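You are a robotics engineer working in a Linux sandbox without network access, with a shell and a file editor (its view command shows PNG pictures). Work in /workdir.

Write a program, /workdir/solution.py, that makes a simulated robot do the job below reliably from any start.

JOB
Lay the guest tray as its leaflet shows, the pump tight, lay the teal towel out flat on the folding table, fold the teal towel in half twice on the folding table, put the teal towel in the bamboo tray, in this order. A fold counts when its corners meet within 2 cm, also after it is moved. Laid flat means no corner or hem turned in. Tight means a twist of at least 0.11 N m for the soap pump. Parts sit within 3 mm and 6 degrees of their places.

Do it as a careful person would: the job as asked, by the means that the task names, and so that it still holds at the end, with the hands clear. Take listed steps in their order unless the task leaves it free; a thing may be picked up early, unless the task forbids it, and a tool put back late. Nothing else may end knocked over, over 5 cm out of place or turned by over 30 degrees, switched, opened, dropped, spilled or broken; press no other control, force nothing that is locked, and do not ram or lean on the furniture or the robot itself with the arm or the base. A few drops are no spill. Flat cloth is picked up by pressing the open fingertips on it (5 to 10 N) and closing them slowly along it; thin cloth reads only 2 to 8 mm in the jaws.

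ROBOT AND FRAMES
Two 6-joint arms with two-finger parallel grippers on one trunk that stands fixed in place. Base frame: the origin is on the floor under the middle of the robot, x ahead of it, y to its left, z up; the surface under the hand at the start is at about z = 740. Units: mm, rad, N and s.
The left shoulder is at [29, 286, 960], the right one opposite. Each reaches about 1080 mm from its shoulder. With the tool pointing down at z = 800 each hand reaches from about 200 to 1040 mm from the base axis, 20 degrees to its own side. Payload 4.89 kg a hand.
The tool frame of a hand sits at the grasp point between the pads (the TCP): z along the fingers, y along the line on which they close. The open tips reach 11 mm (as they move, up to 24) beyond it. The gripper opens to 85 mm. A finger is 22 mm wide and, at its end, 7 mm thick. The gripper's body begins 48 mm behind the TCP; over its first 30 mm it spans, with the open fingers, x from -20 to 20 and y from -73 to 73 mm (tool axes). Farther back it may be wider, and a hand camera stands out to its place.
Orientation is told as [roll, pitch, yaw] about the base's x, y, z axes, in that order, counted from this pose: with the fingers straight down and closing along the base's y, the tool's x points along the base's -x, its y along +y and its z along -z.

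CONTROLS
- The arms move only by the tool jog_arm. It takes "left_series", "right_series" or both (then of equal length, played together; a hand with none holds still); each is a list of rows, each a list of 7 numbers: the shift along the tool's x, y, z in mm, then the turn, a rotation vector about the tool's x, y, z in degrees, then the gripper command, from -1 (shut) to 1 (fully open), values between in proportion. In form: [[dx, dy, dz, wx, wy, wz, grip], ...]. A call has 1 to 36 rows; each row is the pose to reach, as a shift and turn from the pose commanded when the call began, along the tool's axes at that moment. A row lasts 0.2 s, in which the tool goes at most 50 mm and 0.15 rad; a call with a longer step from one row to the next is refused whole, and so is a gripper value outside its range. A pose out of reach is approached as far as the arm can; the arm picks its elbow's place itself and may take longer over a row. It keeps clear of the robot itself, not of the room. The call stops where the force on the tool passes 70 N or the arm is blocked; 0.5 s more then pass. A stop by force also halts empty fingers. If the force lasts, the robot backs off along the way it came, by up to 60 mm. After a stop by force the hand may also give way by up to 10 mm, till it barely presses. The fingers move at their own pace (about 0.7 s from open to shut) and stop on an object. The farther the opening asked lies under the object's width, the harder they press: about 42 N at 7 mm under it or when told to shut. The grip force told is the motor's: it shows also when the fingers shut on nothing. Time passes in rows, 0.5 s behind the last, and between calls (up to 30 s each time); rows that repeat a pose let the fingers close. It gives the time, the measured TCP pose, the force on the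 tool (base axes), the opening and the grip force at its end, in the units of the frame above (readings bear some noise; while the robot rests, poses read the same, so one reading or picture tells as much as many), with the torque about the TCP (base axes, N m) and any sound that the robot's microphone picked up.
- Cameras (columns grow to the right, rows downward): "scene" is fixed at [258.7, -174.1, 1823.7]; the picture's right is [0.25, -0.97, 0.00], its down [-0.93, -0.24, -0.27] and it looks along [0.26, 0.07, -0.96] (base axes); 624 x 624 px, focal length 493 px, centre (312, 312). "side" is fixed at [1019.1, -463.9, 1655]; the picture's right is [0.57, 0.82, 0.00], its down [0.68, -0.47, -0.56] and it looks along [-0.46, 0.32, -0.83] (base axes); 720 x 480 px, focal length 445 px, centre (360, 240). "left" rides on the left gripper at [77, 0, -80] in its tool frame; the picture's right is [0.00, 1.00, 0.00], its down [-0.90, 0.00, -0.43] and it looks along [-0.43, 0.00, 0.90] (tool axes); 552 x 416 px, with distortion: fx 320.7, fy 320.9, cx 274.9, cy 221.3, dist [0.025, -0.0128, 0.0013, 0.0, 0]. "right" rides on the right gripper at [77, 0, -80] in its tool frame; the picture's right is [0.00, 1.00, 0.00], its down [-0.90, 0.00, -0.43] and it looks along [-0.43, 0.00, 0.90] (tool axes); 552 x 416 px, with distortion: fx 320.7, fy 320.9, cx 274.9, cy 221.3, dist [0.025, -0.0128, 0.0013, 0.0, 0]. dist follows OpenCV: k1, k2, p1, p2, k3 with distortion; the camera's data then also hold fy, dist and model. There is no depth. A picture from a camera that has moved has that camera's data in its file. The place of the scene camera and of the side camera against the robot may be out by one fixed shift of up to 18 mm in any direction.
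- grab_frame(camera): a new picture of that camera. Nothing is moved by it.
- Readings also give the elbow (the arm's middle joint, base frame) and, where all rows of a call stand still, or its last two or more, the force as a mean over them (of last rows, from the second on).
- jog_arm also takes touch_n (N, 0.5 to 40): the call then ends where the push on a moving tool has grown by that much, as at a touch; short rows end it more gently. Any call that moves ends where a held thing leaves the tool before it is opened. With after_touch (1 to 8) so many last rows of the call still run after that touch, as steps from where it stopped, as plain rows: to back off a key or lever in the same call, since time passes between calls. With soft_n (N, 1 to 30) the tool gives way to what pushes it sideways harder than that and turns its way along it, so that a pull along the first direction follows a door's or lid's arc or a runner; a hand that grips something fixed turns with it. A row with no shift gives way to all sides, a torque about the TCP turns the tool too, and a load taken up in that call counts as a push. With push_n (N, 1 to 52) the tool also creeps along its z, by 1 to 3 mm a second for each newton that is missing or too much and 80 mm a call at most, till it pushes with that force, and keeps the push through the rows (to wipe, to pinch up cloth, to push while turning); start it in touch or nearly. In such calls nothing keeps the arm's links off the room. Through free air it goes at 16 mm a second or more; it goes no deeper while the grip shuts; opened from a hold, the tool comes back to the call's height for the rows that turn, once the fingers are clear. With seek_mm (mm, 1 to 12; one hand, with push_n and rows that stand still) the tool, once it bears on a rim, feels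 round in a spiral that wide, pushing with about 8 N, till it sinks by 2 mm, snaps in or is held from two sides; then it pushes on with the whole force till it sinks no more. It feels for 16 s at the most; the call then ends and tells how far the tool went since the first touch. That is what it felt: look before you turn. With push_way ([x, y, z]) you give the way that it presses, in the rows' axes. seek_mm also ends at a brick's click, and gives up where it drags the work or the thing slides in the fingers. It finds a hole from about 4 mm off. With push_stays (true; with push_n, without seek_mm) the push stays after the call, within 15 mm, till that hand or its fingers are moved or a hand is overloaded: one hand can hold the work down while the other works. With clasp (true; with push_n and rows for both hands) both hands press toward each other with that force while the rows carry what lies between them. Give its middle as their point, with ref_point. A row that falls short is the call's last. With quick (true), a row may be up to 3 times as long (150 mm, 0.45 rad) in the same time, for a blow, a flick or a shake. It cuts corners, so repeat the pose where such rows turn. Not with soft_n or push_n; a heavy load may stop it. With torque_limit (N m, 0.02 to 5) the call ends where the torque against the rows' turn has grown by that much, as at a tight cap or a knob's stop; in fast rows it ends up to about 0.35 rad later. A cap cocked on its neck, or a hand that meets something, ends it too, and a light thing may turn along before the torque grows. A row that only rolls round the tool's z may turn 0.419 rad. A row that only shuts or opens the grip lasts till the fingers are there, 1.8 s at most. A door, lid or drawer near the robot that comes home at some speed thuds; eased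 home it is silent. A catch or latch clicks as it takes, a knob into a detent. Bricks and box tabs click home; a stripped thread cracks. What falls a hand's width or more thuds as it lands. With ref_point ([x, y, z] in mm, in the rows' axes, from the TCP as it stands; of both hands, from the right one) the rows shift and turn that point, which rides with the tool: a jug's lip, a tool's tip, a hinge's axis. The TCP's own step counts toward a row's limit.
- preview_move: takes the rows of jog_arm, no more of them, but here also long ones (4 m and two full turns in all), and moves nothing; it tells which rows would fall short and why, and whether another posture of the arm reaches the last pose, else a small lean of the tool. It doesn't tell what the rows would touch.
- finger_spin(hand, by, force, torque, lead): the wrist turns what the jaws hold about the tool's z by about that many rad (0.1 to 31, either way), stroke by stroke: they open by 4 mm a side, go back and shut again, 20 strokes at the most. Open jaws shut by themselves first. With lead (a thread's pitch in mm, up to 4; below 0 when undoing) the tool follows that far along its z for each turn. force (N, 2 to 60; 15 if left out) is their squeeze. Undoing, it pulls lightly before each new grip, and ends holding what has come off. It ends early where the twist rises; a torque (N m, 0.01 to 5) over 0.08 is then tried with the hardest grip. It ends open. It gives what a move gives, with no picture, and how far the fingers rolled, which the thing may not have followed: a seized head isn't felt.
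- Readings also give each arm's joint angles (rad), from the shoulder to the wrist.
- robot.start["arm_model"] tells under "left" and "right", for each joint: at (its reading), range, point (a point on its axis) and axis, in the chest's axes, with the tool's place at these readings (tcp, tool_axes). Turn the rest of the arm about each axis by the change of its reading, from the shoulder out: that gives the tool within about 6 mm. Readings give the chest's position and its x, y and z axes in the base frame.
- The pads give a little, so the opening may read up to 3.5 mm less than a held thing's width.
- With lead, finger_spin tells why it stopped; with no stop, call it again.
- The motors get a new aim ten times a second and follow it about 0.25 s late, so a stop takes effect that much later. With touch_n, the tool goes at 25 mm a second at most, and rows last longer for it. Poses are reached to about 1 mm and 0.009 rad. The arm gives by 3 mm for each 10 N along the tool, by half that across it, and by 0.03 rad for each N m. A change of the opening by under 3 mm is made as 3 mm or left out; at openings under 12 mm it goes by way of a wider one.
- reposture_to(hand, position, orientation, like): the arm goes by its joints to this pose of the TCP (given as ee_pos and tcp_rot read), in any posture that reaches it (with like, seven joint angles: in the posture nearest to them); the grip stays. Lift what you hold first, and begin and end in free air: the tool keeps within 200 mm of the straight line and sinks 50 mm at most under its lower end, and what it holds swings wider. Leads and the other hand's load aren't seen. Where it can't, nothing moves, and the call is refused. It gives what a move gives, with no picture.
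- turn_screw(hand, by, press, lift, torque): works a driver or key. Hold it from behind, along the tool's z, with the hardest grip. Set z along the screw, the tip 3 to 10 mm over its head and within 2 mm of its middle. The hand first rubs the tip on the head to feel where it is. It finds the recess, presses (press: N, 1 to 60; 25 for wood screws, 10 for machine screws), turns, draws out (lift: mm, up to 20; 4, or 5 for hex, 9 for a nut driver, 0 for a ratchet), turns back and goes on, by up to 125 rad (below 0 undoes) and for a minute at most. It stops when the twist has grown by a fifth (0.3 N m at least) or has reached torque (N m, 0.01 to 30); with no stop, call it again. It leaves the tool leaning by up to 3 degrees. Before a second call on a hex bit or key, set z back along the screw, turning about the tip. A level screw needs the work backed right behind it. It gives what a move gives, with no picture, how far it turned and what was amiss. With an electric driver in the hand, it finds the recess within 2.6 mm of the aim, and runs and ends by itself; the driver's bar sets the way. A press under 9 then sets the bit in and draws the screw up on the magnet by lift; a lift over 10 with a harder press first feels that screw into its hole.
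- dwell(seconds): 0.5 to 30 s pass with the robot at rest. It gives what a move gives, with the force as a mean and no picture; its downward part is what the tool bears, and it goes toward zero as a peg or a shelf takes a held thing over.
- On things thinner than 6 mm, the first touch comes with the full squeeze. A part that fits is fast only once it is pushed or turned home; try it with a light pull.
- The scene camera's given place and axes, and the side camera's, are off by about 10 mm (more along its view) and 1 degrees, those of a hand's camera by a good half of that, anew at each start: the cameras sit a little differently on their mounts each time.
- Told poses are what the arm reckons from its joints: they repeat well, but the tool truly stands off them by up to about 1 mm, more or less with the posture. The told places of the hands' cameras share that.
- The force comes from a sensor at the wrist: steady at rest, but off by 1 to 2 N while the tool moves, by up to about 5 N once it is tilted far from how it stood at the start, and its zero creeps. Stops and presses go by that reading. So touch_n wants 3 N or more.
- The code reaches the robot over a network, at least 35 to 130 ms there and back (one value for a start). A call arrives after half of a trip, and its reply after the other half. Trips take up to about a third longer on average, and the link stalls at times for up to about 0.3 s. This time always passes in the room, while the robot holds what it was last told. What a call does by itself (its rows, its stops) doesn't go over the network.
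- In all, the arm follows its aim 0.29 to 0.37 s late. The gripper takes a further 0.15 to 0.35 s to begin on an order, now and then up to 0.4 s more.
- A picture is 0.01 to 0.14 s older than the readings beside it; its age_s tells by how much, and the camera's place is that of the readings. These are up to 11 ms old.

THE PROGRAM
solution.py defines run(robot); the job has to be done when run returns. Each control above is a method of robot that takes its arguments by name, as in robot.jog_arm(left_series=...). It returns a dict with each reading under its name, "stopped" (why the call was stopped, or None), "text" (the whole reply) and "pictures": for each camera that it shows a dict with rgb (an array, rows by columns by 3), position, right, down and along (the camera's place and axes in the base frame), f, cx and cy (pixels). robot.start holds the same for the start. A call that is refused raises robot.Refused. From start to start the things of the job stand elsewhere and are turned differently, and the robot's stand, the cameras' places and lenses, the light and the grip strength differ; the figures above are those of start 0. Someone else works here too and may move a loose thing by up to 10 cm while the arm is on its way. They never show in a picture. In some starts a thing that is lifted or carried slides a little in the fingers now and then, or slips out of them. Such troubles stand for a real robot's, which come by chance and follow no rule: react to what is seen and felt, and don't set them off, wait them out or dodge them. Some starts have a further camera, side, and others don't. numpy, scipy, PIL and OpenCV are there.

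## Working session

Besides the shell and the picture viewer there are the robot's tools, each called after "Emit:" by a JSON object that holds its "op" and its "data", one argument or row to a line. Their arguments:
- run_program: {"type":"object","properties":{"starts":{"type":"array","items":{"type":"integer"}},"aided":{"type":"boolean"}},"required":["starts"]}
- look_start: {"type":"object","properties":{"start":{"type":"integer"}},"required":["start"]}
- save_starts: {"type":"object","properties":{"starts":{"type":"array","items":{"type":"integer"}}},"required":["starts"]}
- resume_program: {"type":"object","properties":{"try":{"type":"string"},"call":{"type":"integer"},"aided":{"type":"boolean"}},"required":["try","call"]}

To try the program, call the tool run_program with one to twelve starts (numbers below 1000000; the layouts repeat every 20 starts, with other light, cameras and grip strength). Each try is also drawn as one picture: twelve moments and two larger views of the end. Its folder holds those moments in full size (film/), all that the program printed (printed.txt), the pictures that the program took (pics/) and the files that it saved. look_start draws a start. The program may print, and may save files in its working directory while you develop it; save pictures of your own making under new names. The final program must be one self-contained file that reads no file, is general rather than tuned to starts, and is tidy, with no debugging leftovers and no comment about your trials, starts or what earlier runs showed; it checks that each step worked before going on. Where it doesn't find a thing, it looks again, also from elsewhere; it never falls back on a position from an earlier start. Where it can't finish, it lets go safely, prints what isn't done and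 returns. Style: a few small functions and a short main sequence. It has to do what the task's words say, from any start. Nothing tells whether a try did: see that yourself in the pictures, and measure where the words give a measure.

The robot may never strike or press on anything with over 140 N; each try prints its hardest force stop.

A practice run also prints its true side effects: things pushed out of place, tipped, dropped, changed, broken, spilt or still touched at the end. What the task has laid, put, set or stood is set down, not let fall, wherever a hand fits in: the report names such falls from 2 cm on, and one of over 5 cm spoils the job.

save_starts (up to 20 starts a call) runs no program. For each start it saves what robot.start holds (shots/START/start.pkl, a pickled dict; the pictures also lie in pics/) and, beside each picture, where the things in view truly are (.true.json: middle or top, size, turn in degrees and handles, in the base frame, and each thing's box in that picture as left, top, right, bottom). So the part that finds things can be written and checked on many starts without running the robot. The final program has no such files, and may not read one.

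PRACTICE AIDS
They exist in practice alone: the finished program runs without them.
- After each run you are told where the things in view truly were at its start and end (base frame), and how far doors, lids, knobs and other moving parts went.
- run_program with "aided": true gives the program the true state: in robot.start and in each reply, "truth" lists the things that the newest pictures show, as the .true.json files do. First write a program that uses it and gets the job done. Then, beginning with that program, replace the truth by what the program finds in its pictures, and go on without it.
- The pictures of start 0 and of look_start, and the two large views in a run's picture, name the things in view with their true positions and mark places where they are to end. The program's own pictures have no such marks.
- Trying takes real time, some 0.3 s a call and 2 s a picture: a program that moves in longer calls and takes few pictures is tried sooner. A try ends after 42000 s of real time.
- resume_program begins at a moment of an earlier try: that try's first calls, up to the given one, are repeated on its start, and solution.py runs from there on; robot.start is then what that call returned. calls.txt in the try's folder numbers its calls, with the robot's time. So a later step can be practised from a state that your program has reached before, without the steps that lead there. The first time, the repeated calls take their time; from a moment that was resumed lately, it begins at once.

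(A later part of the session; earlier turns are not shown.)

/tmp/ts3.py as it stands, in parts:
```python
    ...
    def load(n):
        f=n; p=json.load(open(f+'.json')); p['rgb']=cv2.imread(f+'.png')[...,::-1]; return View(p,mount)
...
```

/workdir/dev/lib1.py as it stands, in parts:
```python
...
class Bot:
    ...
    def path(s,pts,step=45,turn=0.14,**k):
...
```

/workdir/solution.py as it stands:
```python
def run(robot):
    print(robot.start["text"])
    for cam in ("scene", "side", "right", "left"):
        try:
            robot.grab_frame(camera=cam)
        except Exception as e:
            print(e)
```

Emit:
{"op": "resume_program", "data": {
  "try": "048_start246",
  "call": 300
}}

```text
start 246: the program ran to its end; ended at 548 s after 4 calls; force stops 0; side effects: guest soap is still touched; picture: runs/050_start246/film.png
truly, at the start (base frame, mm): bamboo tray middle [458.0, -281.0, 750.0], turned -67.0 degrees; square soap bottle middle [471.0, 373.0, 788.0], turned -90.0 degrees; soap dish middle [386.0, 338.0, 757.0], turned -90.0 degrees; guest soap middle [309.0, 337.0, 755.0], turned -90.0 degrees; soap pump middle [463.0, 303.0, 801.0], turned -90.0 degrees; teal towel middle [455.0, 84.0, 761.0], its own corners [[472.0, 89.0, 743.0], [575.0, 89.0, 754.0], [423.0, 119.0, 780.0], [326.0, 177.0, 743.0]], 24% lying open; folding table top [640.0, -230.0, 740.0], turned -90.0 degrees; bamboo tray top [416.0, -299.0, 745.0], turned -67.0 degrees; guest tray leaflet middle [772.0, -28.0, 873.0], turned -91.0 degrees; soap things tray middle [391.0, 338.0, 773.0], turned -90.0 degrees
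truly, at the end (base frame, mm): bamboo tray middle [458.0, -281.0, 750.0], turned -67.0 degrees; square soap bottle middle [536.0, -182.0, 789.0], turned -69.0 degrees; soap dish middle [577.0, -276.0, 758.0], turned -66.0 degrees; guest soap middle [560.0, 165.0, 890.0], turned 179.0 degrees; soap pump middle [528.0, -185.0, 818.0], turned -69.0 degrees; teal towel middle [455.0, 84.0, 761.0], its own corners [[472.0, 89.0, 743.0], [575.0, 89.0, 754.0], [423.0, 119.0, 780.0], [326.0, 177.0, 743.0]], 24% lying open; folding table top [640.0, -230.0, 740.0], turned -90.0 degrees; bamboo tray top [416.0, -299.0, 745.0], turned -67.0 degrees; soap things tray middle [391.0, 338.0, 773.0], turned -90.0 degrees; guest tray leaflet middle [772.0, -28.0, 873.0], turned -91.0 degrees
time_s: 547.7
left_ee_pos: [600.1, 550.5, 1250.7]
left_tcp_rot: [0.003, 0.001, 0.0]
left_wrist_force: [-0.2, -0.1, 0.3]
left_ft_torque: [0.03, -0.01, -0.02]
left_gripper_width: 85.1
left_grasp_force: 0.0
left_joint angles: [-0.478, 0.152, 0.0, 1.129, 1.279, 1.574, -0.48]
left_elbow: [120.1, 443.1, 1380.1]
right_ee_pos: [559.9, 154.5, 893.6]
right_tcp_rot: [0.007, 1.101, -1.562]
right_wrist_force: [-2.7, -1.8, -2.1]
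right_ft_torque: [0.36, -0.26, -0.34]
right_gripper_width: 64.0
right_grasp_force: 19.5
right_joint angles: [0.403, 0.775, 0.0, 1.759, 3.19, 0.609, 2.321]
right_elbow: [331.1, -297.0, 1263.9]
right joints allow a turn about the tool's z of: [0.698, -5.236]
the right forearm leant on something, up to 45 N
chest position: [-0.0, -0.0, 960.1]
chest axes: [[1.0, 0.0, 0.0], [0.0, 1.0, 0.0], [0.0, 0.0, 1.0]]
hardest press of base, trunk or arm so far: 34 N
stops so far: 1
stopped in row 19 (right hand): the arm was blocked (forearm on something outside); the commanded pose is now the measured one
```

```bash
cd /workdir; ls runs/050_start246/pics; python3 - <<'E'
from PIL import Image
import glob
fs=sorted(glob.glob('/workdir/runs/050_start246/pics/*.png'))
a=[f for f in fs if 'scene' in f][-1]; b=[f for f in fs if 'side' in f][-1]
W=Image.new('RGB',(624+720,624)); W.paste(Image.open(a),(0,0)); W.paste(Image.open(b),(624,0)); W.save('/tmp/m.png')
E
```

```text
346_scene.json
346_scene.png
347_side.json
347_side.png
348_right.json
348_right.png
349_left.json
349_left.png
```

View /tmp/m.png

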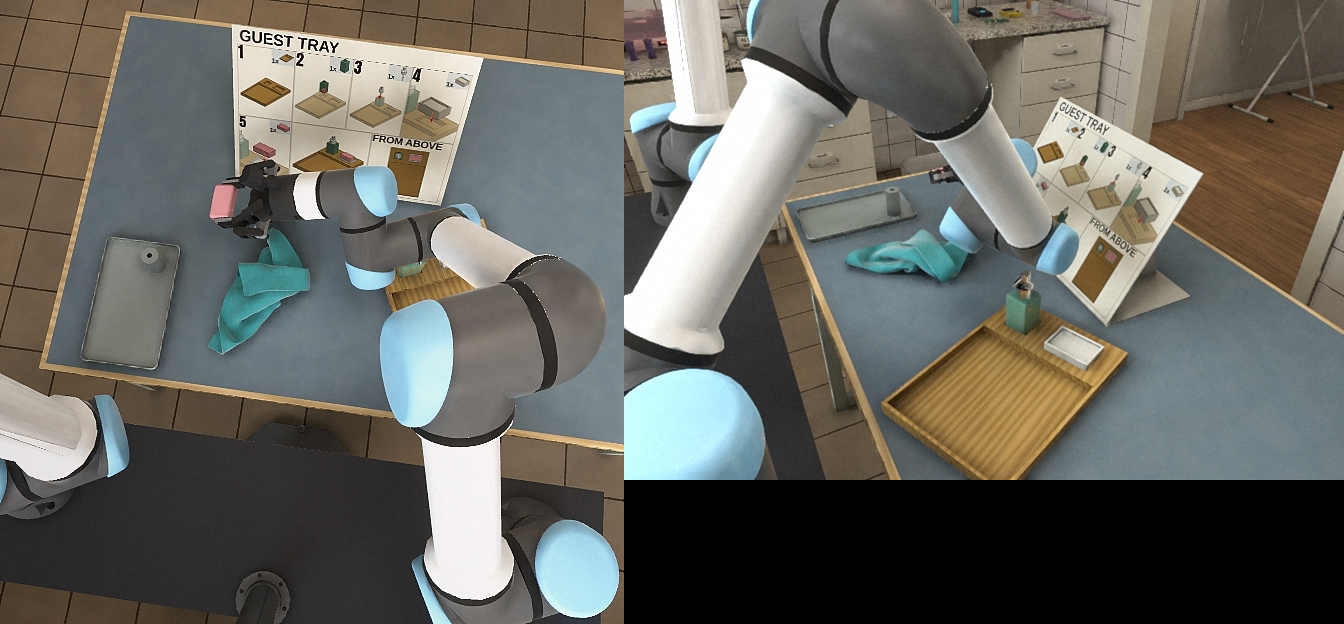

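```bash
cd /workdir; cp dev/solution_048.py solution.py; python3 - <<'E'
import json,glob,os
from PIL import Image, ImageDraw
fs=[f for f in sorted(glob.glob('/workdir/runs/048_start249/pics/*.png')) if 170<=int(os.path.basename(f)[:3])<=700]
print(len(fs))
for page in range(3):
    W=Image.new('RGB',(8*207,6*156))
    for i,f in enumerate(fs[48*page:48*page+48]):
        d=json.load(open(f[:-3]+'json'))
        im=Image.open(f).convert('RGB').resize((207,156)); ImageDraw.Draw(im).text((2,2),os.path.basename(f)[:5]+' '+str([round(x) for x in d['position']]),fill=(255,255,0)); W.paste(im,((i%8)*207,(i//8)*156))
    W.save(f'/tmp/m249_{page}.png')
E
```

```text
161
```

View /tmp/m249_0.png

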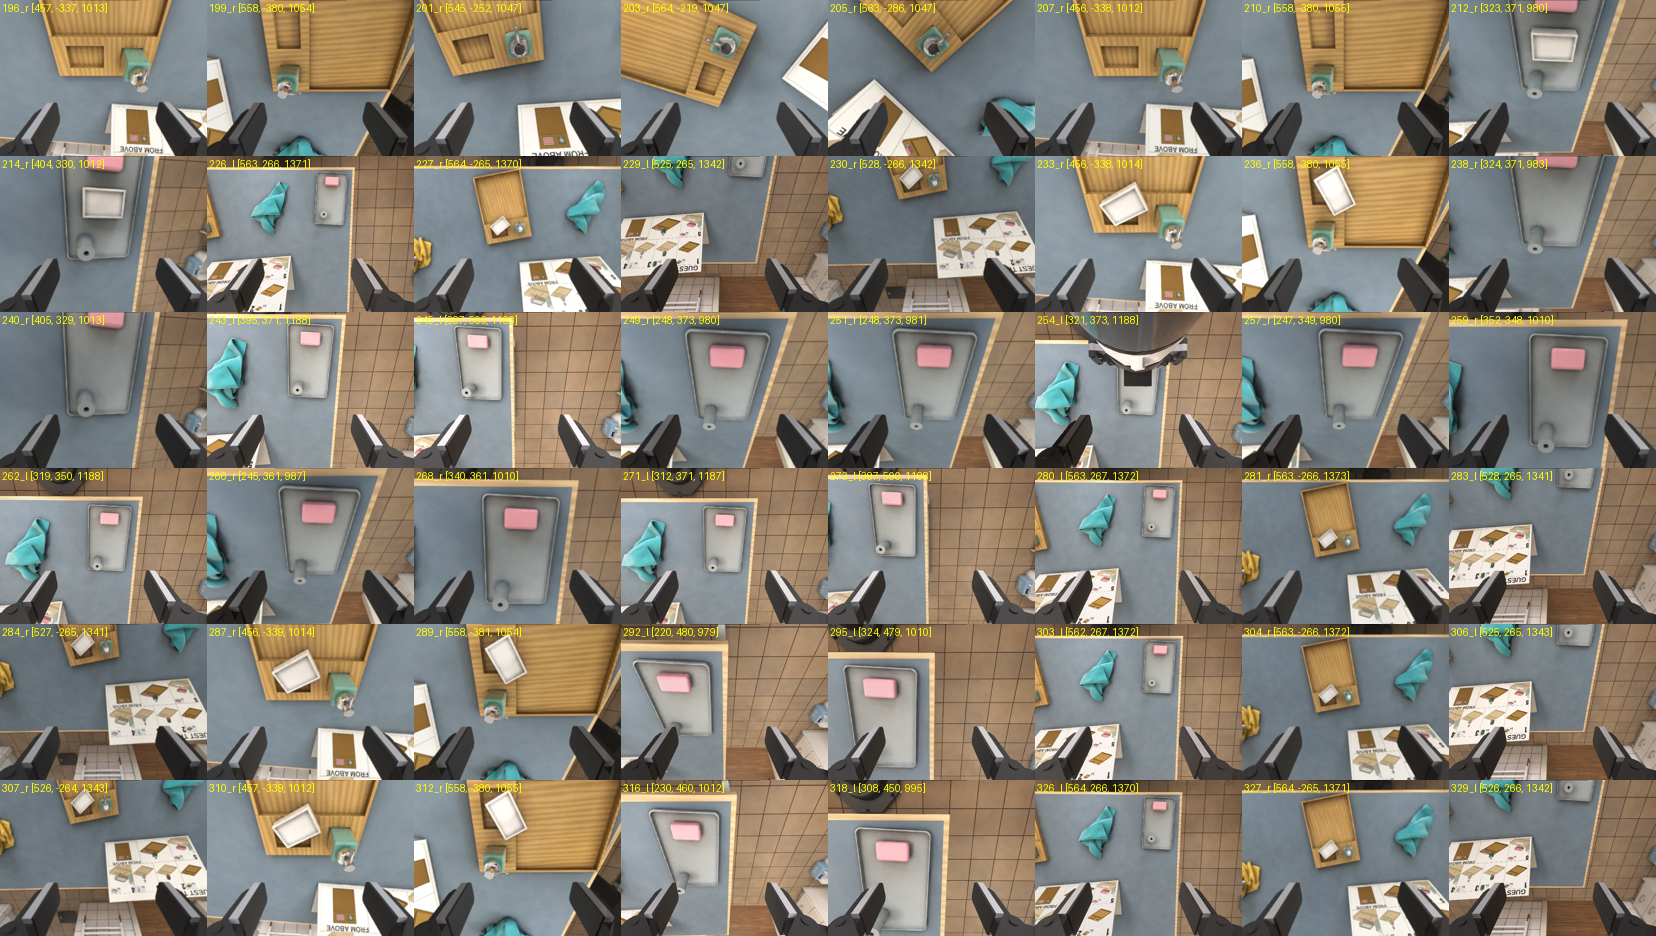

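View /tmp/m249_1.png

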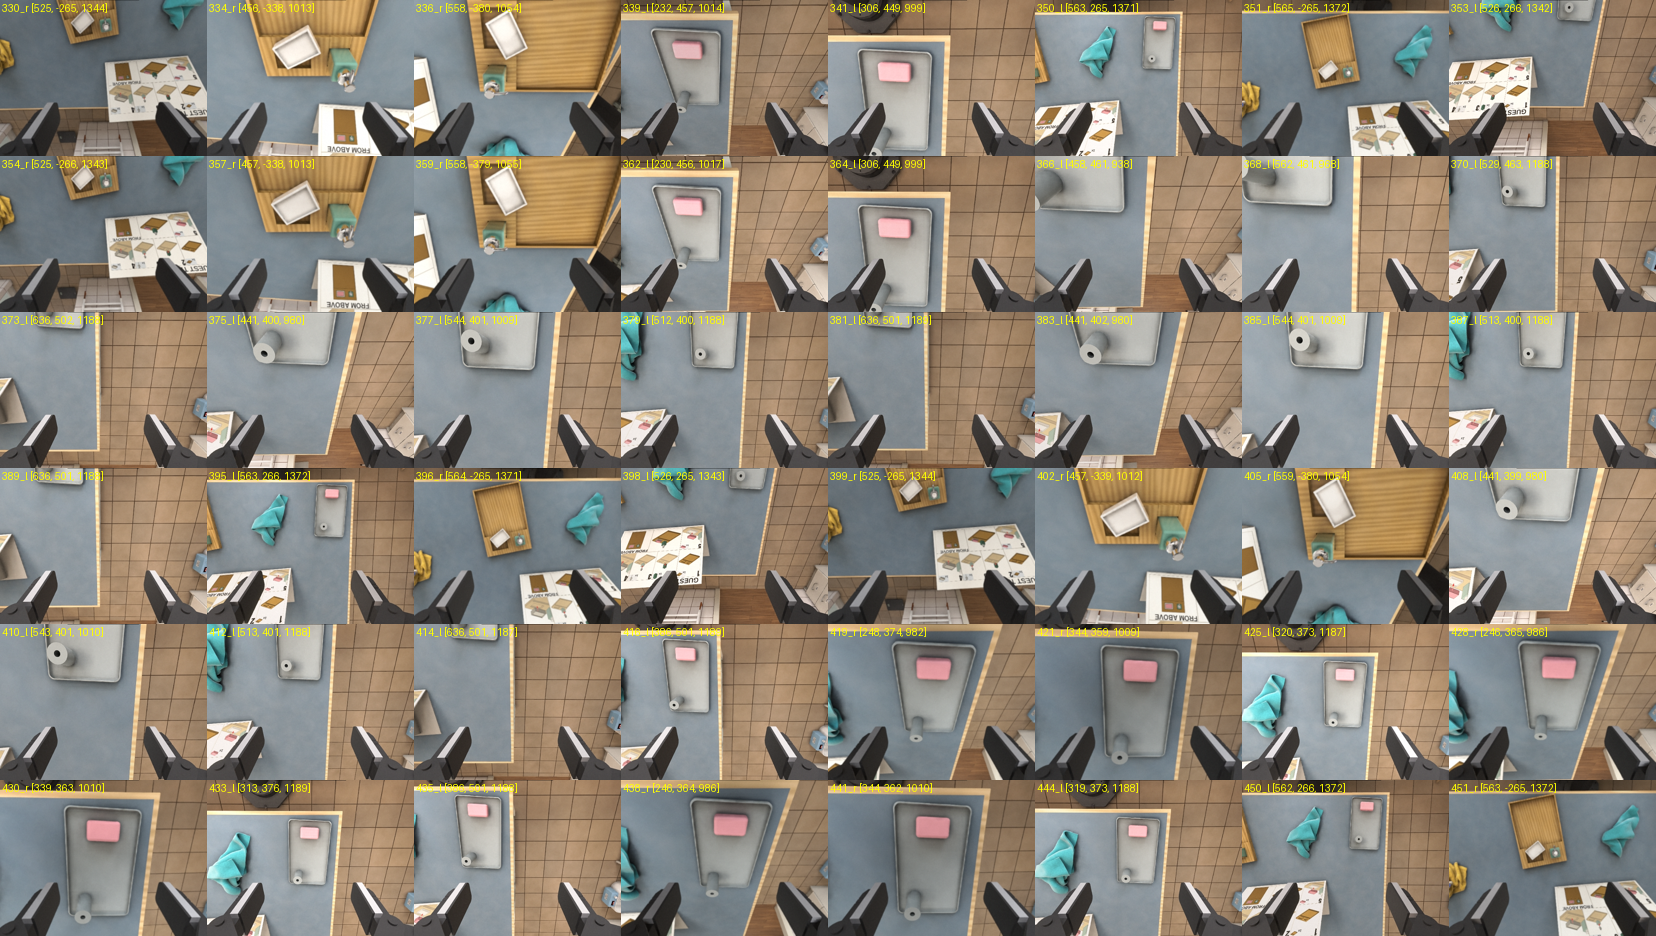

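```bash
cd /workdir; cat src/b_view.py src/c_fit.py
```

```text
# ---------------------------------------------------------------- pictures

class View:
    """An undistorted hand-camera picture; mount is the camera's measured offset (mm, rad)."""

    def __init__(self, picture, mount, shut=False):
        self.focal = np.array([picture["f"], picture.get("fy", picture["f"])])
        self.centre = np.array([picture["cx"], picture["cy"]])
        lens = np.r_[np.c_[np.diag(self.focal), self.centre], [UP]]
        height, width = picture["rgb"].shape[:2]
        maps = cv2.initUndistortRectifyMap(lens, np.array(picture.get("dist", np.zeros(5)), float), None,
                                           lens, (width, height), cv2.CV_32FC1)
        self.rgb = cv2.remap(picture["rgb"].astype(np.float32), *maps, cv2.INTER_LINEAR,
                             borderMode=cv2.BORDER_REPLICATE)
        self.told = np.array(picture["position"]), np.c_[picture["right"], picture["down"], picture["along"]]
        self.mount = mount
        column, row = maps
        aside = abs(column - width / 2)
        fingers = (row > 262) & (aside < row - 205 if shut else aside > 100)
        self.clear = ~fingers & (np.minimum(column, row) > 2) & (column < width - 3) & (row < height - 3)

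    def frame(self):
        origin, axes = self.told
        return origin + axes @ self.mount[:3], axes @ turn(self.mount[3:])

    def project(self, points):
        origin, axes = self.frame()
        seen = (points - origin) @ axes
        return seen[..., :2] / np.maximum(seen[..., 2:], 1) * self.focal + self.centre

    def scale(self, points):
        """Pixels per mm at these points."""
        origin, axes = self.frame()
        return self.focal[0] / np.maximum((points - origin) @ axes[:, 2], 1)

    def level(self, colour):
        return colour(*self.rgb.transpose(2, 0, 1))

    def on_level(self, pixels, z):
        origin, axes = self.frame()
        flat = (np.asarray(pixels, float) - self.centre) / self.focal
        rays = flat @ axes[:, :2].T + axes[:, 2]
        return origin + rays * (z - origin[2]) / np.minimum(rays[..., 2:], -0.05)

    def sample(self, image, pixels):
        """Values of an image at a 2-D array of pixels; zero outside it."""
        return cv2.remap(image.astype(np.float32), pixels.astype(np.float32), None, cv2.INTER_LINEAR)


# ---------------------------------------------------------------- rigid things

Shape = namedtuple("Shape", "name size radius mouth colour")
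TRAY = Shape("bamboo tray", (324, 226, 20), 0, 0, lambda r, g, b: r + 0.3 * g - 1.3 * b)
BOTTLE = Shape("bottle", (44, 44, 73), 3, 15, lambda r, g, b: np.minimum(g - r, 2 * (g - b)))
DISH = Shape("dish", (54, 80, 27), 1, 0, lambda r, g, b: 0.6 * np.min([r, g, b], 0) - np.maximum(r - g - 25, 0))
SOAP = Shape("soap", (38, 64, 22), 5, 0, lambda r, g, b: 1.3 * r - 1.9 * g + 0.6 * b)
MOUTH_RADIUS = 7.0
Edges = namedtuple("Edges", "points normals targets weights share")


def corners_of(size, inset=0.0):
    half = np.array(size) / 2
    return np.array(list(product((-1, 1), repeat=3))) * (half - inset) + UP * half[2]


def trace(view, level, points, pose, normals, reach, swell=0.0, weight=1.0):
    """Finds the steepest fall of level along each outline point's normal."""
    world = placed(points, pose)
    start = view.project(world)
    steps = np.arange(-reach - 3, reach + 3.1, 0.5)
    lines = start[:, None] + (swell * view.scale(world)[:, None] + steps)[..., None] * normals[:, None]
    values = view.sample(level, lines)
    fall = -ndimage.gaussian_filter1d(values, 2.0, axis=1, order=1)
    rows, best = np.arange(len(fall)), fall[:, 6:-6].argmax(1) + 6
    before, peak, after = (fall[rows, best + k] for k in (-1, 0, 1))
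    offset = steps[best] + 0.25 * (after - before) / np.maximum(2 * peak - before - after, 1e-6)
    visible = view.sample(view.clear, lines).min(1) > 0.99
    good = visible & (values[rows, best - 6] - values[rows, best + 6] > 10) & (peak >= np.maximum(before, after))
    return Edges(points, normals, (start * normals).sum(1) + offset, good * weight, visible)


def find_edges(view, shape, pose, reach):
    """The picture's edges near the shape's outline and, for the bottle, near its mouth."""
    own = corners_of(shape.size, shape.radius)
    pixels = view.project(placed(own, pose))
    hull = cv2.convexHull(pixels.astype(np.float32), returnPoints=False).ravel()
    points, normals = [], []
    for a, b in zip(hull, np.roll(hull, -1)):
        share = np.linspace(0.08, 0.92, int(np.clip(norm(pixels[b] - pixels[a]) / 3, 1, 30)))[:, None]
        points.append(own[a] + share * (own[b] - own[a]))
        normals.append(np.ones_like(share) * unit(-across(pixels[b] - pixels[a])))
    outline = trace(view, view.level(shape.colour), np.concatenate(points), pose, np.concatenate(normals),
                    reach, shape.radius, 0.25 if shape.mouth else 1.0)
    if not shape.mouth:
        return outline
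    ring = np.array([at(MOUTH_RADIUS * heading(a), shape.size[2] + shape.mouth) for a in np.arange(24) * np.pi / 12])
    pixels = view.project(placed(ring, pose))
    normals = np.array([unit(across(d)) for d in np.roll(pixels, 1, 0) - np.roll(pixels, -1, 0)])
    normals *= np.sign((normals * (pixels - pixels.mean(0))).sum())
    mouth = trace(view, -0.3 * view.rgb[..., 1], ring, pose, normals, min(reach, 5))
    return Edges(*map(np.concatenate, zip(outline, mouth)))


def edge_errors(view, edges, pose):
    return (view.project(placed(edges.points, pose)) * edges.normals).sum(1) - edges.targets


def fit_pose(views, shape, pose, give=0.0):
    """Refines a pose, its height only as far as give lets it; also tells what share of the outline is confirmed."""
    pose, free = np.array(pose, float), np.array([1, 1, give, 0.02, 0.02, 0.02])[:len(pose)]
    slack = 0 if views[0].mount.any() else 0.03 * shape.size[0] * views[0].scale(pose[:3]) + 0.5

    def errors(step, edges):
        return np.concatenate([edge_errors(v, e, pose + step * free) * e.weights for v, e in edges] + [step * 0.02])

    for reach in np.array([8, 8, 5, 3, 2]) + slack:
        edges = [(view, find_edges(view, shape, pose, reach)) for view in views]
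        pose += least_squares(errors, 0 * free, args=(edges,), loss="cauchy", f_scale=reach / 5, max_nfev=10).x * free
    agree = np.concatenate([(e.weights > 0) & (abs(edge_errors(v, e, pose)) < 1.4 + slack) for v, e in edges])
    return pose, agree.sum() / max(sum(e.share.sum() for _, e in edges), (0.4 if shape is TRAY else 0.75) * len(agree))


def blobs(view, shape, foot):
    """Rough poses of the patches that have the shape's colour and size."""
    level = cv2.GaussianBlur(view.level(shape.colour), (0, 0), 1.2)
    size, found = np.array(shape.size[:2]), []
    for cut in np.linspace(np.percentile(level, 30), level[view.clear].max(), 10)[-2:0:-1]:
        patches = cv2.morphologyEx(np.uint8((level > cut) & view.clear), cv2.MORPH_OPEN, np.ones((5, 5)))
        for contour in cv2.findContours(patches, cv2.RETR_EXTERNAL, cv2.CHAIN_APPROX_SIMPLE)[0]:
            flat = view.on_level(contour[:, 0], foot + shape.size[2] * 0.6)[:, :2]
            middle, sides, angle = cv2.minAreaRect(flat.astype(np.float32))
            for quarter in (0, 1):
                extra = np.roll(sides, quarter) - size
                pose = np.r_[middle, foot, wrap(np.radians(angle + 90 * quarter), np.pi)]
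                new = all(norm((pose - other) * [1, 1, 0, 30]) > 6 for other in found)
                if new and np.all((extra > -0.22 * size) & (extra < 0.1 * size + 0.7 * shape.size[2])):
                    found.append(pose)
    return found


def detect(views, shape, foot, limit):
    """The shape's pose, no farther ahead than limit, in the picture that shows it best, or None."""
    fits = [fit_pose([view], shape, pose) for view in views for pose in blobs(view, shape, foot) if pose[0] < limit]
    pose, share = max(fits, key=lambda fit: fit[1], default=(None, 0))
    return pose if share > (0.8 if shape is TRAY else 0.55) else None


def toppled(shape):
    """The shape as it is when it lies on one of its sides, with its top or bottom toward x."""
    x, y, z = shape.size
    return [shape._replace(size=size, mouth=0) for size in sorted({(z, x, y), (z, y, x)})]


def fit_part(views, shape, guess):
    """The shape as it rests (upright, leaning or toppled), its pose and the confirmed share of its outline."""
    fits = [(shape, *fit_pose(views, shape, start, 1)) for start in [guess] + blobs(views[0], shape, TABLE + 6)]
    if max(share for _, _, share in fits) < 0.8:
        fits += [(way, *fit_pose(views, way, np.r_[start, 0, 0], 1))
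                 for way in [shape] + toppled(shape) for start in blobs(views[0], way, TABLE + 6)]
    return max(fits, key=lambda fit: fit[2] - 0.1 * (len(fit[1]) > 4) - 0.1 * norm(fit[1][4:]))


def seeming_pose(view, shape, pose):
    """Where one picture of a camera that is not yet measured shows a thing that stands near pose, or None."""
    starts = [pose] + [start for start in blobs(view, shape, pose[2]) if norm(start[:2] - pose[:2]) < 60]
    seen, share = max((fit_pose([view], shape, start, 1) for start in starts), key=lambda fit: fit[1])
    if share > 0.6:
        return np.r_[seen[:3], wrap(seen[3], np.pi / 2, pose[3])]


def calibrate(views, things):
    """Fits the views' shared camera mount together with the poses of things, a list of (shape, pose)."""
    mount, scale = views[0].mount, np.array([1, 1, 1, 0.002, 0.002, 0.002])
    poses = np.array([pose for _, pose in things])
    hold = np.array([0.15] * 5 + [1.5])  # pictures from above hardly tell the camera's roll from a thing's yaw

    def errors(x, edges):
        mount[:], poses[:, [0, 1, 3]] = x[:6] * scale, x[6:].reshape(-1, 3) * [1, 1, 0.01]
        return np.concatenate([edge_errors(v, e, poses[k]) * e.weights for v, k, e in edges] + [x[:6] * hold])

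    def adjust(edges, tolerance):
        start = np.r_[mount / scale, (poses[:, [0, 1, 3]] / [1, 1, 0.01]).ravel()]
        errors(least_squares(errors, start, args=(edges,), loss="cauchy", f_scale=tolerance, max_nfev=12).x, edges)

    seen = [(v, k, seeming_pose(v, *thing)) for v in views for k, thing in enumerate(things)]
    adjust([(v, k, find_edges(v, things[k][0], pose, 8)) for v, k, pose in seen if pose is not None], 12)
    for reach in (14, 9, 5, 3, 2):
        edges = [(v, k, find_edges(v, shape, poses[k], reach)) for v in views for k, (shape, _) in enumerate(things)]
        adjust(edges, reach / 5)
    agree = np.concatenate([((e.weights > 0) & (abs(edge_errors(v, e, poses[k])) < 1))[e.share] for v, k, e in edges])
    return poses, agree.mean()
```

```bash
cd /workdir; cat src/g_pump.py; cat dev/dbg.py dev/rec.py dev/full.py dev/ed.py
```

```text
# ---------------------------------------------------------------- mounting the pump

COLLAR, COLLAR_WIDTH = 76.0, 30.0
TIP_IN_STAND, TIP_ON_NECK = TABLE + 14, TABLE + 37
THREAD = 4 * np.pi - 0.08
BOTTLE_PLAY = 0.03  # how far tightening turns the bottle in its pocket
ROLL = np.array([0, 0, 0, 0, 0, 1.0])


def neck(rig):
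    return rig.places[BOTTLE.name][:3]


def round_views(rig, hand, target, distance):
    return [rig.glance(hand, target, distance, yaw) for yaw in (0, -1, 1)]


def pump_on_bottle(rig):
    place = placed(BOTTLE_PART.place, view_tray(rig))
    views = round_views(rig, "right", at(place, TABLE + 110), 200)
    fits = [standing_pump(views, place, TIP_ON_NECK + lift, 8) for lift in (-5, 2)]
    pump, value = max(fits, key=lambda fit: fit[1])
    note("on bottle", pump.tip - place, np.degrees(wrap(bearing(pump.spout) - rig.places[TRAY.name][3] - np.pi)), value)
    rig.places[BOTTLE.name][:2] = (pump.tip[:2] + place[:2]) / 2 if value > 0.38 else place[:2]
    if value > 0.38:
        return pump._replace(spout=direction(np.median([spout_bearing(view, pump) for view in views]), 0))


def check_standing(rig, pump):
    """Looks closely with the hand that reaches the pump and, if possible, the bottle too."""
    hand = max(HANDS, key=lambda each: min(spare_reach(each, at(point, CLEAR + 30)) for point in (pump.tip, neck(rig))))
    hand = hand if spare_reach(hand, at(pump.tip, CLEAR + 30)) > 0 else OTHER[hand]
    return hand, *standing_pump(round_views(rig, hand, pump.tip + UP * 80, 200), pump.tip, TIP_IN_STAND, 15)


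def check_lying(rig, pump, limit):
    """Looks closely from above and from both sides."""
    middle = pump.tip + 40 * pump.axis
    hand = "left" if spare_reach("left", at(middle, CLEAR)) > 40 else "right"
    views = [rig.glance(hand, middle, 250, bearing(pump.axis) + quarter * np.pi / 2, lean)
             for quarter, lean in ((1, -0.3), (0, 0.15), (-1, -0.3))]
    return hand, *lying_pump(views, middle, limit)


def find_pump(rig):
    """The loose pump, standing or lying, and the hand that is to take it."""
    limit = far_limit(rig)
    for spot in lookouts(rig.places["pump"]):
        views = round_views(rig, nearer_hand(spot), spot, 400)
        pump, value = standing_pump(views, spot, TIP_IN_STAND, 150)
        note("standing", pump.tip, pump.spout, value)
        if value > 0.38 and norm(pump.tip[:2] - neck(rig)[:2]) > 40:
            hand, pump, value = check_standing(rig, pump)
            note("close", pump.tip, pump.spout, value)
            if value > 0.42:
                return pump, hand
        pump, value = lying_pump(views, spot, limit)
        note("lying", pump.tip, pump.axis, value)
        if value > 0.35:
            hand, pump, value = check_lying(rig, pump, limit)
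            note("close", pump.tip, pump.axis, value)
            if value > 0.55:
                return pump, hand
    raise Trouble("the pump is not to be seen")


def grip_collar(rig, hand, pump):
    close_on(rig, hand, pump.tip + UP * COLLAR, tool_axes(wrap(bearing(pump.spout), np.pi)), COLLAR_WIDTH)


def grip_lying(rig, hand, pump):
    """Grips the lying pump by its collar or else by its tube, wherever the fingers get well past it."""
    axes = tool_axes(bearing(pump.axis))
    for needed, (along, width) in product((7, 2), ((58, COLLAR_WIDTH), (30, 5), (10, 5))):
        point = pump.tip + along * pump.axis
        low = at(point, max(point[2] - 15, TABLE + 1) + tip_reach(width))
        rig.opening[hand] = width + 13
        rig.travel(hand, at(low, ABOVE), axes)
        touched = rig.move(hand, low, axes, touch_n=4)
        depth = point[2] + tip_reach(width) - rig.position(hand)[2]
        note("lying grip", along, touched, depth)
        if depth > needed:
            rig.shift(hand, UP * (1 + touched))
            squeeze(rig, hand, width)
            return width


def offer(rig, pump):
    """The left hand tilts the pump's head up toward the right shoulder; gives the pump as it then is."""
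    own = np.array([pump.tip - rig.position("left"), pump.axis, pump.spout]) @ rig.axes("left")
    own[:2, 1] = 0
    axes = tool_axes(-2.3, np.arcsin(pump.axis[2]) / 2 - np.pi / 4)
    away = free_spot(rig, HANDS) - SHOULDER["right"]
    spot = SHOULDER["right"] + unit(away) * max(norm(away), 560)
    rig.travel("left", at(spot, TABLE + 160) - axes @ (own[0] + COLLAR * own[1]), axes)
    tip, axis, spout = own @ rig.axes("left").T
    return Pump(rig.position("left") + tip, unit(axis), spout)


def hand_over(rig, pump):
    """The right hand takes the collar from the left one, crosswise, with its camera on the spout's side."""
    collar, front = pump.tip + COLLAR * pump.axis, rig.axes("left")[:, 1]
    front = front * np.sign(front @ pump.spout)
    axes = np.c_[front, np.cross(front, pump.axis), -pump.axis]
    rig.opening["right"] = COLLAR_WIDTH + 20
    rig.fly("right", collar + 55 * pump.axis, axes)
    rig.settle("right", collar + 55 * pump.axis, axes)
    try:
        if rig.move("right", collar, axes, touch_n=6):
            note("met", (rig.position("right") - collar) @ axes, rig.force("right") @ axes)
            raise Trouble("the right hand met something at the pump")
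        rig.settle("right", collar, axes)
        squeeze(rig, "right", COLLAR_WIDTH)
    except Trouble:
        rig.shift("right", 120 * pump.axis)
        raise
    note("handed", rig.force("left"), rig.force("right"))
    rig.grip("left", COLLAR_WIDTH + 14)
    rig.shift("left", -70 * rig.axes("left")[:, 2])


def take_pump(rig):
    """Gets the pump's collar into a hand that reaches the bottle, and gives that hand."""
    for _ in range(4):
        pump, hand = find_pump(rig)
        rig.places["pump"], rig.load = pump.tip, "pump"
        if pump.axis is UP:
            grip_collar(rig, hand, pump)
            rig.shift(hand, UP * 70)
            if spare_reach(hand, at(neck(rig), CLEAR + 20)) > 5:
                return hand
            set_aside(rig, hand, tipped=True)
            continue
        width = grip_lying(rig, hand, pump)
        if width is None:
            raise Trouble("the fingers find no room round the pump")
        if hand == "left" and width == COLLAR_WIDTH:
            hand_over(rig, offer(rig, pump))
            return "right"
        set_aside(rig, hand)
    raise Trouble("no hand gets the pump to the bottle")


def drop_in(rig, hand):
    """Lowers the held pump's tube into the bottle, and gives the hand."""
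    seat, axes = at(neck(rig), TIP_ON_NECK + COLLAR), tool_axes(rig.places[TRAY.name][3])
    rig.travel(hand, seat + UP * 90, axes)
    for x, y in ((0, 0), (4, 0), (-4, 0), (0, 4), (0, -4), (8, 0), (-8, 0), (12, 0), (-12, 0)):
        over = seat + axes @ [x, y, -72]
        rig.move(hand, over, axes)
        rig.settle(hand, over, axes, COLLAR)
        touched = rig.shift(hand, -UP * 32, touch_n=3)
        note("drop", x, y, touched, rig.position(hand) - seat)
        if not touched:
            return hand
        rig.move(hand, at(rig.position(hand), over[2]))
    set_aside(rig, hand, tipped=True)
    raise Trouble("the pump's tube did not go into the bottle")


def twist(rig, hand, angle):
    """Turns the held collar clockwise by angle; tells whether it became tight on the way."""
    goal, rest = rig.yaw(hand) - angle, rig.twisting(hand)
    turns = np.linspace(0, np.degrees(angle), int(abs(angle) / 0.12) + 2)[1:]
    if rig.steps(hand, np.outer(turns, ROLL), push_n=4, torque_limit=0.13):
        note("torque", np.degrees(rig.yaw(hand) - goal), rig.twisting(hand), rig.state["stopped"][:100])
        for _ in range(int((rig.yaw(hand) - goal) / 0.05)):
            rig.steps(hand, [3 * ROLL] * 3)
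            note("twist", np.degrees(rig.yaw(hand) - goal), rig.twisting(hand), rest)
            if rig.twisting(hand) - rest > 0.17:
                return True
    return False


def turn_collar(rig, hand, angle):
    """Turns the held collar clockwise by angle, half a turn to a grip; gives the turn at which it was tight, or 0."""
    place, way, turned = at(neck(rig), TIP_ON_NECK + COLLAR + 1), np.sign(angle), 0
    for _ in range(9):
        yaw = rig.yaw(hand)
        tight = twist(rig, hand, way * min(way * (angle - turned), max(way * yaw + 1.6, 1)))
        turned += yaw - rig.yaw(hand)
        note("stroke", np.degrees(turned), rig.position(hand) - place, rig.twisting(hand), tight)
        if tight or way * (angle - turned) < 0.03:
            break
        axes = tool_axes(wrap(rig.yaw(hand), np.pi, way * 0.7))
        rig.grip(hand, 85)
        rig.move(hand, place, axes)
        rig.settle(hand, place, axes)
        squeeze(rig, hand, COLLAR_WIDTH)
    return turned if tight else 0


def aim_spout(rig, hand):
    """The tool's axes at which the held pump has to meet the thread for its spout to end as the leaflet shows."""
    view, axes = rig.look(hand), rig.axes(hand)
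    view.clear[:] = True
    spout = find_spout([view], rig.position(hand) + COLLAR * axes[:, 2], -axes[:, 2], axes[:, 0])
    note("held spout", np.degrees(bearing(spout @ axes)))
    return tool_axes(rig.places[TRAY.name][3] + THREAD + bearing(spout @ axes))


def seat_collar(rig, hand, axes):
    """Taps the collar on the neck's rim, then at ever new points round the middle, till it sinks over the neck."""
    over, heights = at(neck(rig), TIP_ON_NECK + COLLAR + 16), []
    for offset in [(0, 3)] + [heading(2.4 * k) * np.sqrt(k) * (0.7, 0.35) for k in range(45)]:
        point = over + axes @ at(offset, 0)
        rig.follow({hand: (at(rig.position(hand), over[2]), None)}, {hand: (point, axes)})
        rig.settle(hand, point, axes, 25)
        rig.shift(hand, -UP * 24, touch_n=3, pace=1.5)
        heights.append(rig.position(hand)[2])
        note("tap", np.array(offset), heights[-1] - TIP_ON_NECK - COLLAR)
        if len(heights) > 1 and heights[-1] < np.median(heights[:-1]) - 2.3:
            return
        over[2] = np.median(heights) + 3


def unscrew(rig, hand, extra=0.0):
    """Undoes the held pump, turning on by extra beyond the start of the thread, and lifts it just off the neck."""
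    rig.steps(hand, np.outer([6, 12, 18, 24], -ROLL))
    turn_collar(rig, hand, -THREAD - extra)
    rig.steps(hand, np.outer(range(1, 9), [0, 0, -1, 0, 0, -5]))


def screw_on(rig, hand, lead):
    """Sets the pump on the neck and screws it down; takes it off again unless it is tight at the end of the thread."""
    rig.places["pump"], rig.load = neck(rig), None
    seat_collar(rig, hand, turn(UP * lead) @ aim_spout(rig, hand))
    note("dropped")
    if turn_collar(rig, hand, THREAD + 2 * np.pi) < THREAD - np.pi / 2:
        unscrew(rig, hand)
        rig.load = "pump"
        rig.shift(hand, UP * 70)
        set_aside(rig, hand, tipped=True)
        raise Trouble("the pump does not get tight")
    let_go(rig, hand)


def spout_error(rig, pump):
    """How far anticlockwise the spout stands from pointing toward the tray's large compartment."""
    return wrap(bearing(-pump.spout) - rig.places[TRAY.name][3])


def take_off(rig, pump):
    """Unscrews the pump from the bottle, and gives the hand that holds it."""
    grip_collar(rig, "right", pump)
    unscrew(rig, "right", wrap(-spout_error(rig, pump), near=np.pi - 0.2))
    return "right"


def mount_pump(rig):
    """Screws the pump tight on the bottle, and sets it on anew till its spout points as the leaflet shows."""
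    rig.load, lead = None, 0.0
    pump = pump_on_bottle(rig) if norm(rig.places["pump"][:2] - neck(rig)[:2]) < 100 else None
    for again in range(6):
        screw_on(rig, take_off(rig, pump) if pump else drop_in(rig, take_pump(rig)), lead)
        pump = pump_on_bottle(rig)
        if not pump:
            raise Trouble("the pump is not seen on the bottle")
        error = spout_error(rig, pump) + BOTTLE_PLAY
        note("spout", np.degrees(spout_error(rig, pump)))
        if abs(error) < 0.06:
            return
        lead -= 0.45 * error if again and abs(error) < 0.25 else 0
    raise Trouble("the pump's spout does not point the right way")


# ---- development aids
import pickle
def log(*a):
    with open('log.txt','a') as f: print(*[np.round(x,2).tolist() if isinstance(x,(np.ndarray,float,np.floating)) else x for x in a],file=f)
def st(rig,h,tag=''):
    l=rig.state; log(tag,h,'t',l['time_s'],l[h+'_ee_pos'],l[h+'_tcp_rot'],'F',l[h+'_wrist_force'],'T',l[h+'_ft_torque'],'w',l[h+'_gripper_width'],l[h+'_grasp_force'],(l['stopped'] or '')[:90],{k:v for k,v in l.items() if 'sound' in k or 'heard' in k} or '')
TRUTH={}
def truth(rig,cam='scene'):
    r=rig.robot.grab_frame(camera=cam); t=r.get('truth') or []
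    for x in (t['things'] if isinstance(t,dict) else t):
        if 'centre' in x: TRUTH[x['name']]=x
    return TRUTH
def tpose(t): return np.array([*t['centre'][:2],t['foot_top_z'][0],np.radians(t['yaw']+90)])
def tshow(rig,*names,cam='scene'):
    truth(rig,cam)
    for n in names: log('  truth',n,{k:v for k,v in TRUTH.get(n,{}).items() if k not in('name','size','box')})
RIG=[]
def note(*a): log('%6.1f'%RIG[0].state['time_s'],*a)
_init=Rig.__init__
def _i(s,r): _init(s,r); RIG[:]=[s]
Rig.__init__=_i
def tbrief(rig,*names,cam='scene'):
    truth(rig,cam)
    for n in names:
        t=TRUTH.get(n)
        if t: log('   truth',n,t['centre'],'yaw',t['yaw']+90,'tilt',t.get('tilt'),t['foot_top_z'])
_note=note
def note(*a):
    _note(*a)
    if a[0] in ('stroke','dropped') or (a[0]=='sought' and len(a)>3):
        rig=RIG[0]; h=min(HANDS,key=lambda h:rig.position(h)[2]); truth(rig,h) if rig.robot.start.get('truth') else None
        if 'soap pump' not in TRUTH: return
        t=TRUTH['soap pump']; b=TRUTH['square soap bottle']
        log('       pump',np.round(np.array(t['centre'][:2])+8.5*heading(np.radians(t['yaw']+90))-b['centre'][:2],0),'yaw',wrap(t['yaw']-b['yaw'],360),'tilt',t['tilt'],t['foot_top_z'],'bottle',b['centre'],np.round(rig.position(h)[:2]-b['centre'][:2],1))

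Rig.force=lambda s,hand: np.array(s.state[hand + "_wrist_force"], float)

DATA=[]
_look=Rig.look
def look(rig,hand):
    r=rig.robot.grab_frame(camera=hand); t=r.get('truth') or []
    rig.tw=next((x for x in (t['things'] if isinstance(t,dict) else t) if x['name']=='teal towel'),getattr(rig,'tw',None))
    v=View(r['pictures'][hand],rig.mount[hand],shut=rig.width(hand)<40); rig.views=getattr(rig,'views',[])[-1:]+[v]
    return v
Rig.look=look
def record(rig,outline,**k):
    spot=outline.mean(0) if k.get('act')=='tray' else rig.spot; cells=table_grid(spot,300,1.5); ims=[]
    for v in rig.views:
        px=v.project(np.insert(cells,2,TABLE+4,axis=2)); ims.append(np.uint8(v.sample(v.rgb,px)*(v.sample(v.clear,px)>0.99)[...,None]))
    DATA.append(dict(outline=outline,spot=spot,tw=rig.tw,ims=ims,t=rig.state['time_s'],**k)); pickle.dump(DATA,open('data.pkl','wb'))
    DATA[-1]['views']=[(v.told,v.mount.copy(),v.focal,v.centre,np.uint8(v.rgb)) for v in rig.views]
    pickle.dump(DATA,open('data.pkl','wb'))
    note('seen',k.get('act'),'open',rig.tw['lies_open'],'top',rig.tw['top_z'],'sides',np.round(sides_of(outline)),np.array(rig.tw['own_corners']).astype(int).tolist())

SHOTS=[]
def shot(rig,tag,hands,**k):
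    return {h:rig.look(h) for h in hands}
_record=record
def record(rig,outline,**k):
    if getattr(rig,'tw',None) is None:
        note('seen',k.get('act'),np.round(sides_of(outline)),{a:np.round(b).tolist() if not isinstance(b,dict) else {h:np.round(v).tolist() for h,v in b.items()} for a,b in k.items() if a in('lower','upper','pile','gap')}); return
    _record(rig,outline,**k)
    if k.get('act') in ('fold1','fold2','tray'):
        c=np.array(rig.tw['own_corners'])[:,:2]; d=np.sort([norm(a-b) for a,b in combinations(c,2)])
        note('TRUE',k['act'],d[1] if k['act']=='fold1' else d[-1])
def sub(path, old, new):
    path='/workdir/src/'+path; s=open(path).read(); assert s.count(old)==1,(path,old,s.count(old)); open(path,'w').write(s.replace(old,new))
def cut(path, start, end, new):
    path='/workdir/src/'+path; s=open(path).read(); a=s.index(start); b=s.index(end,a) if end else len(s); open(path,'w').write(s[:a]+new+s[b:])
```

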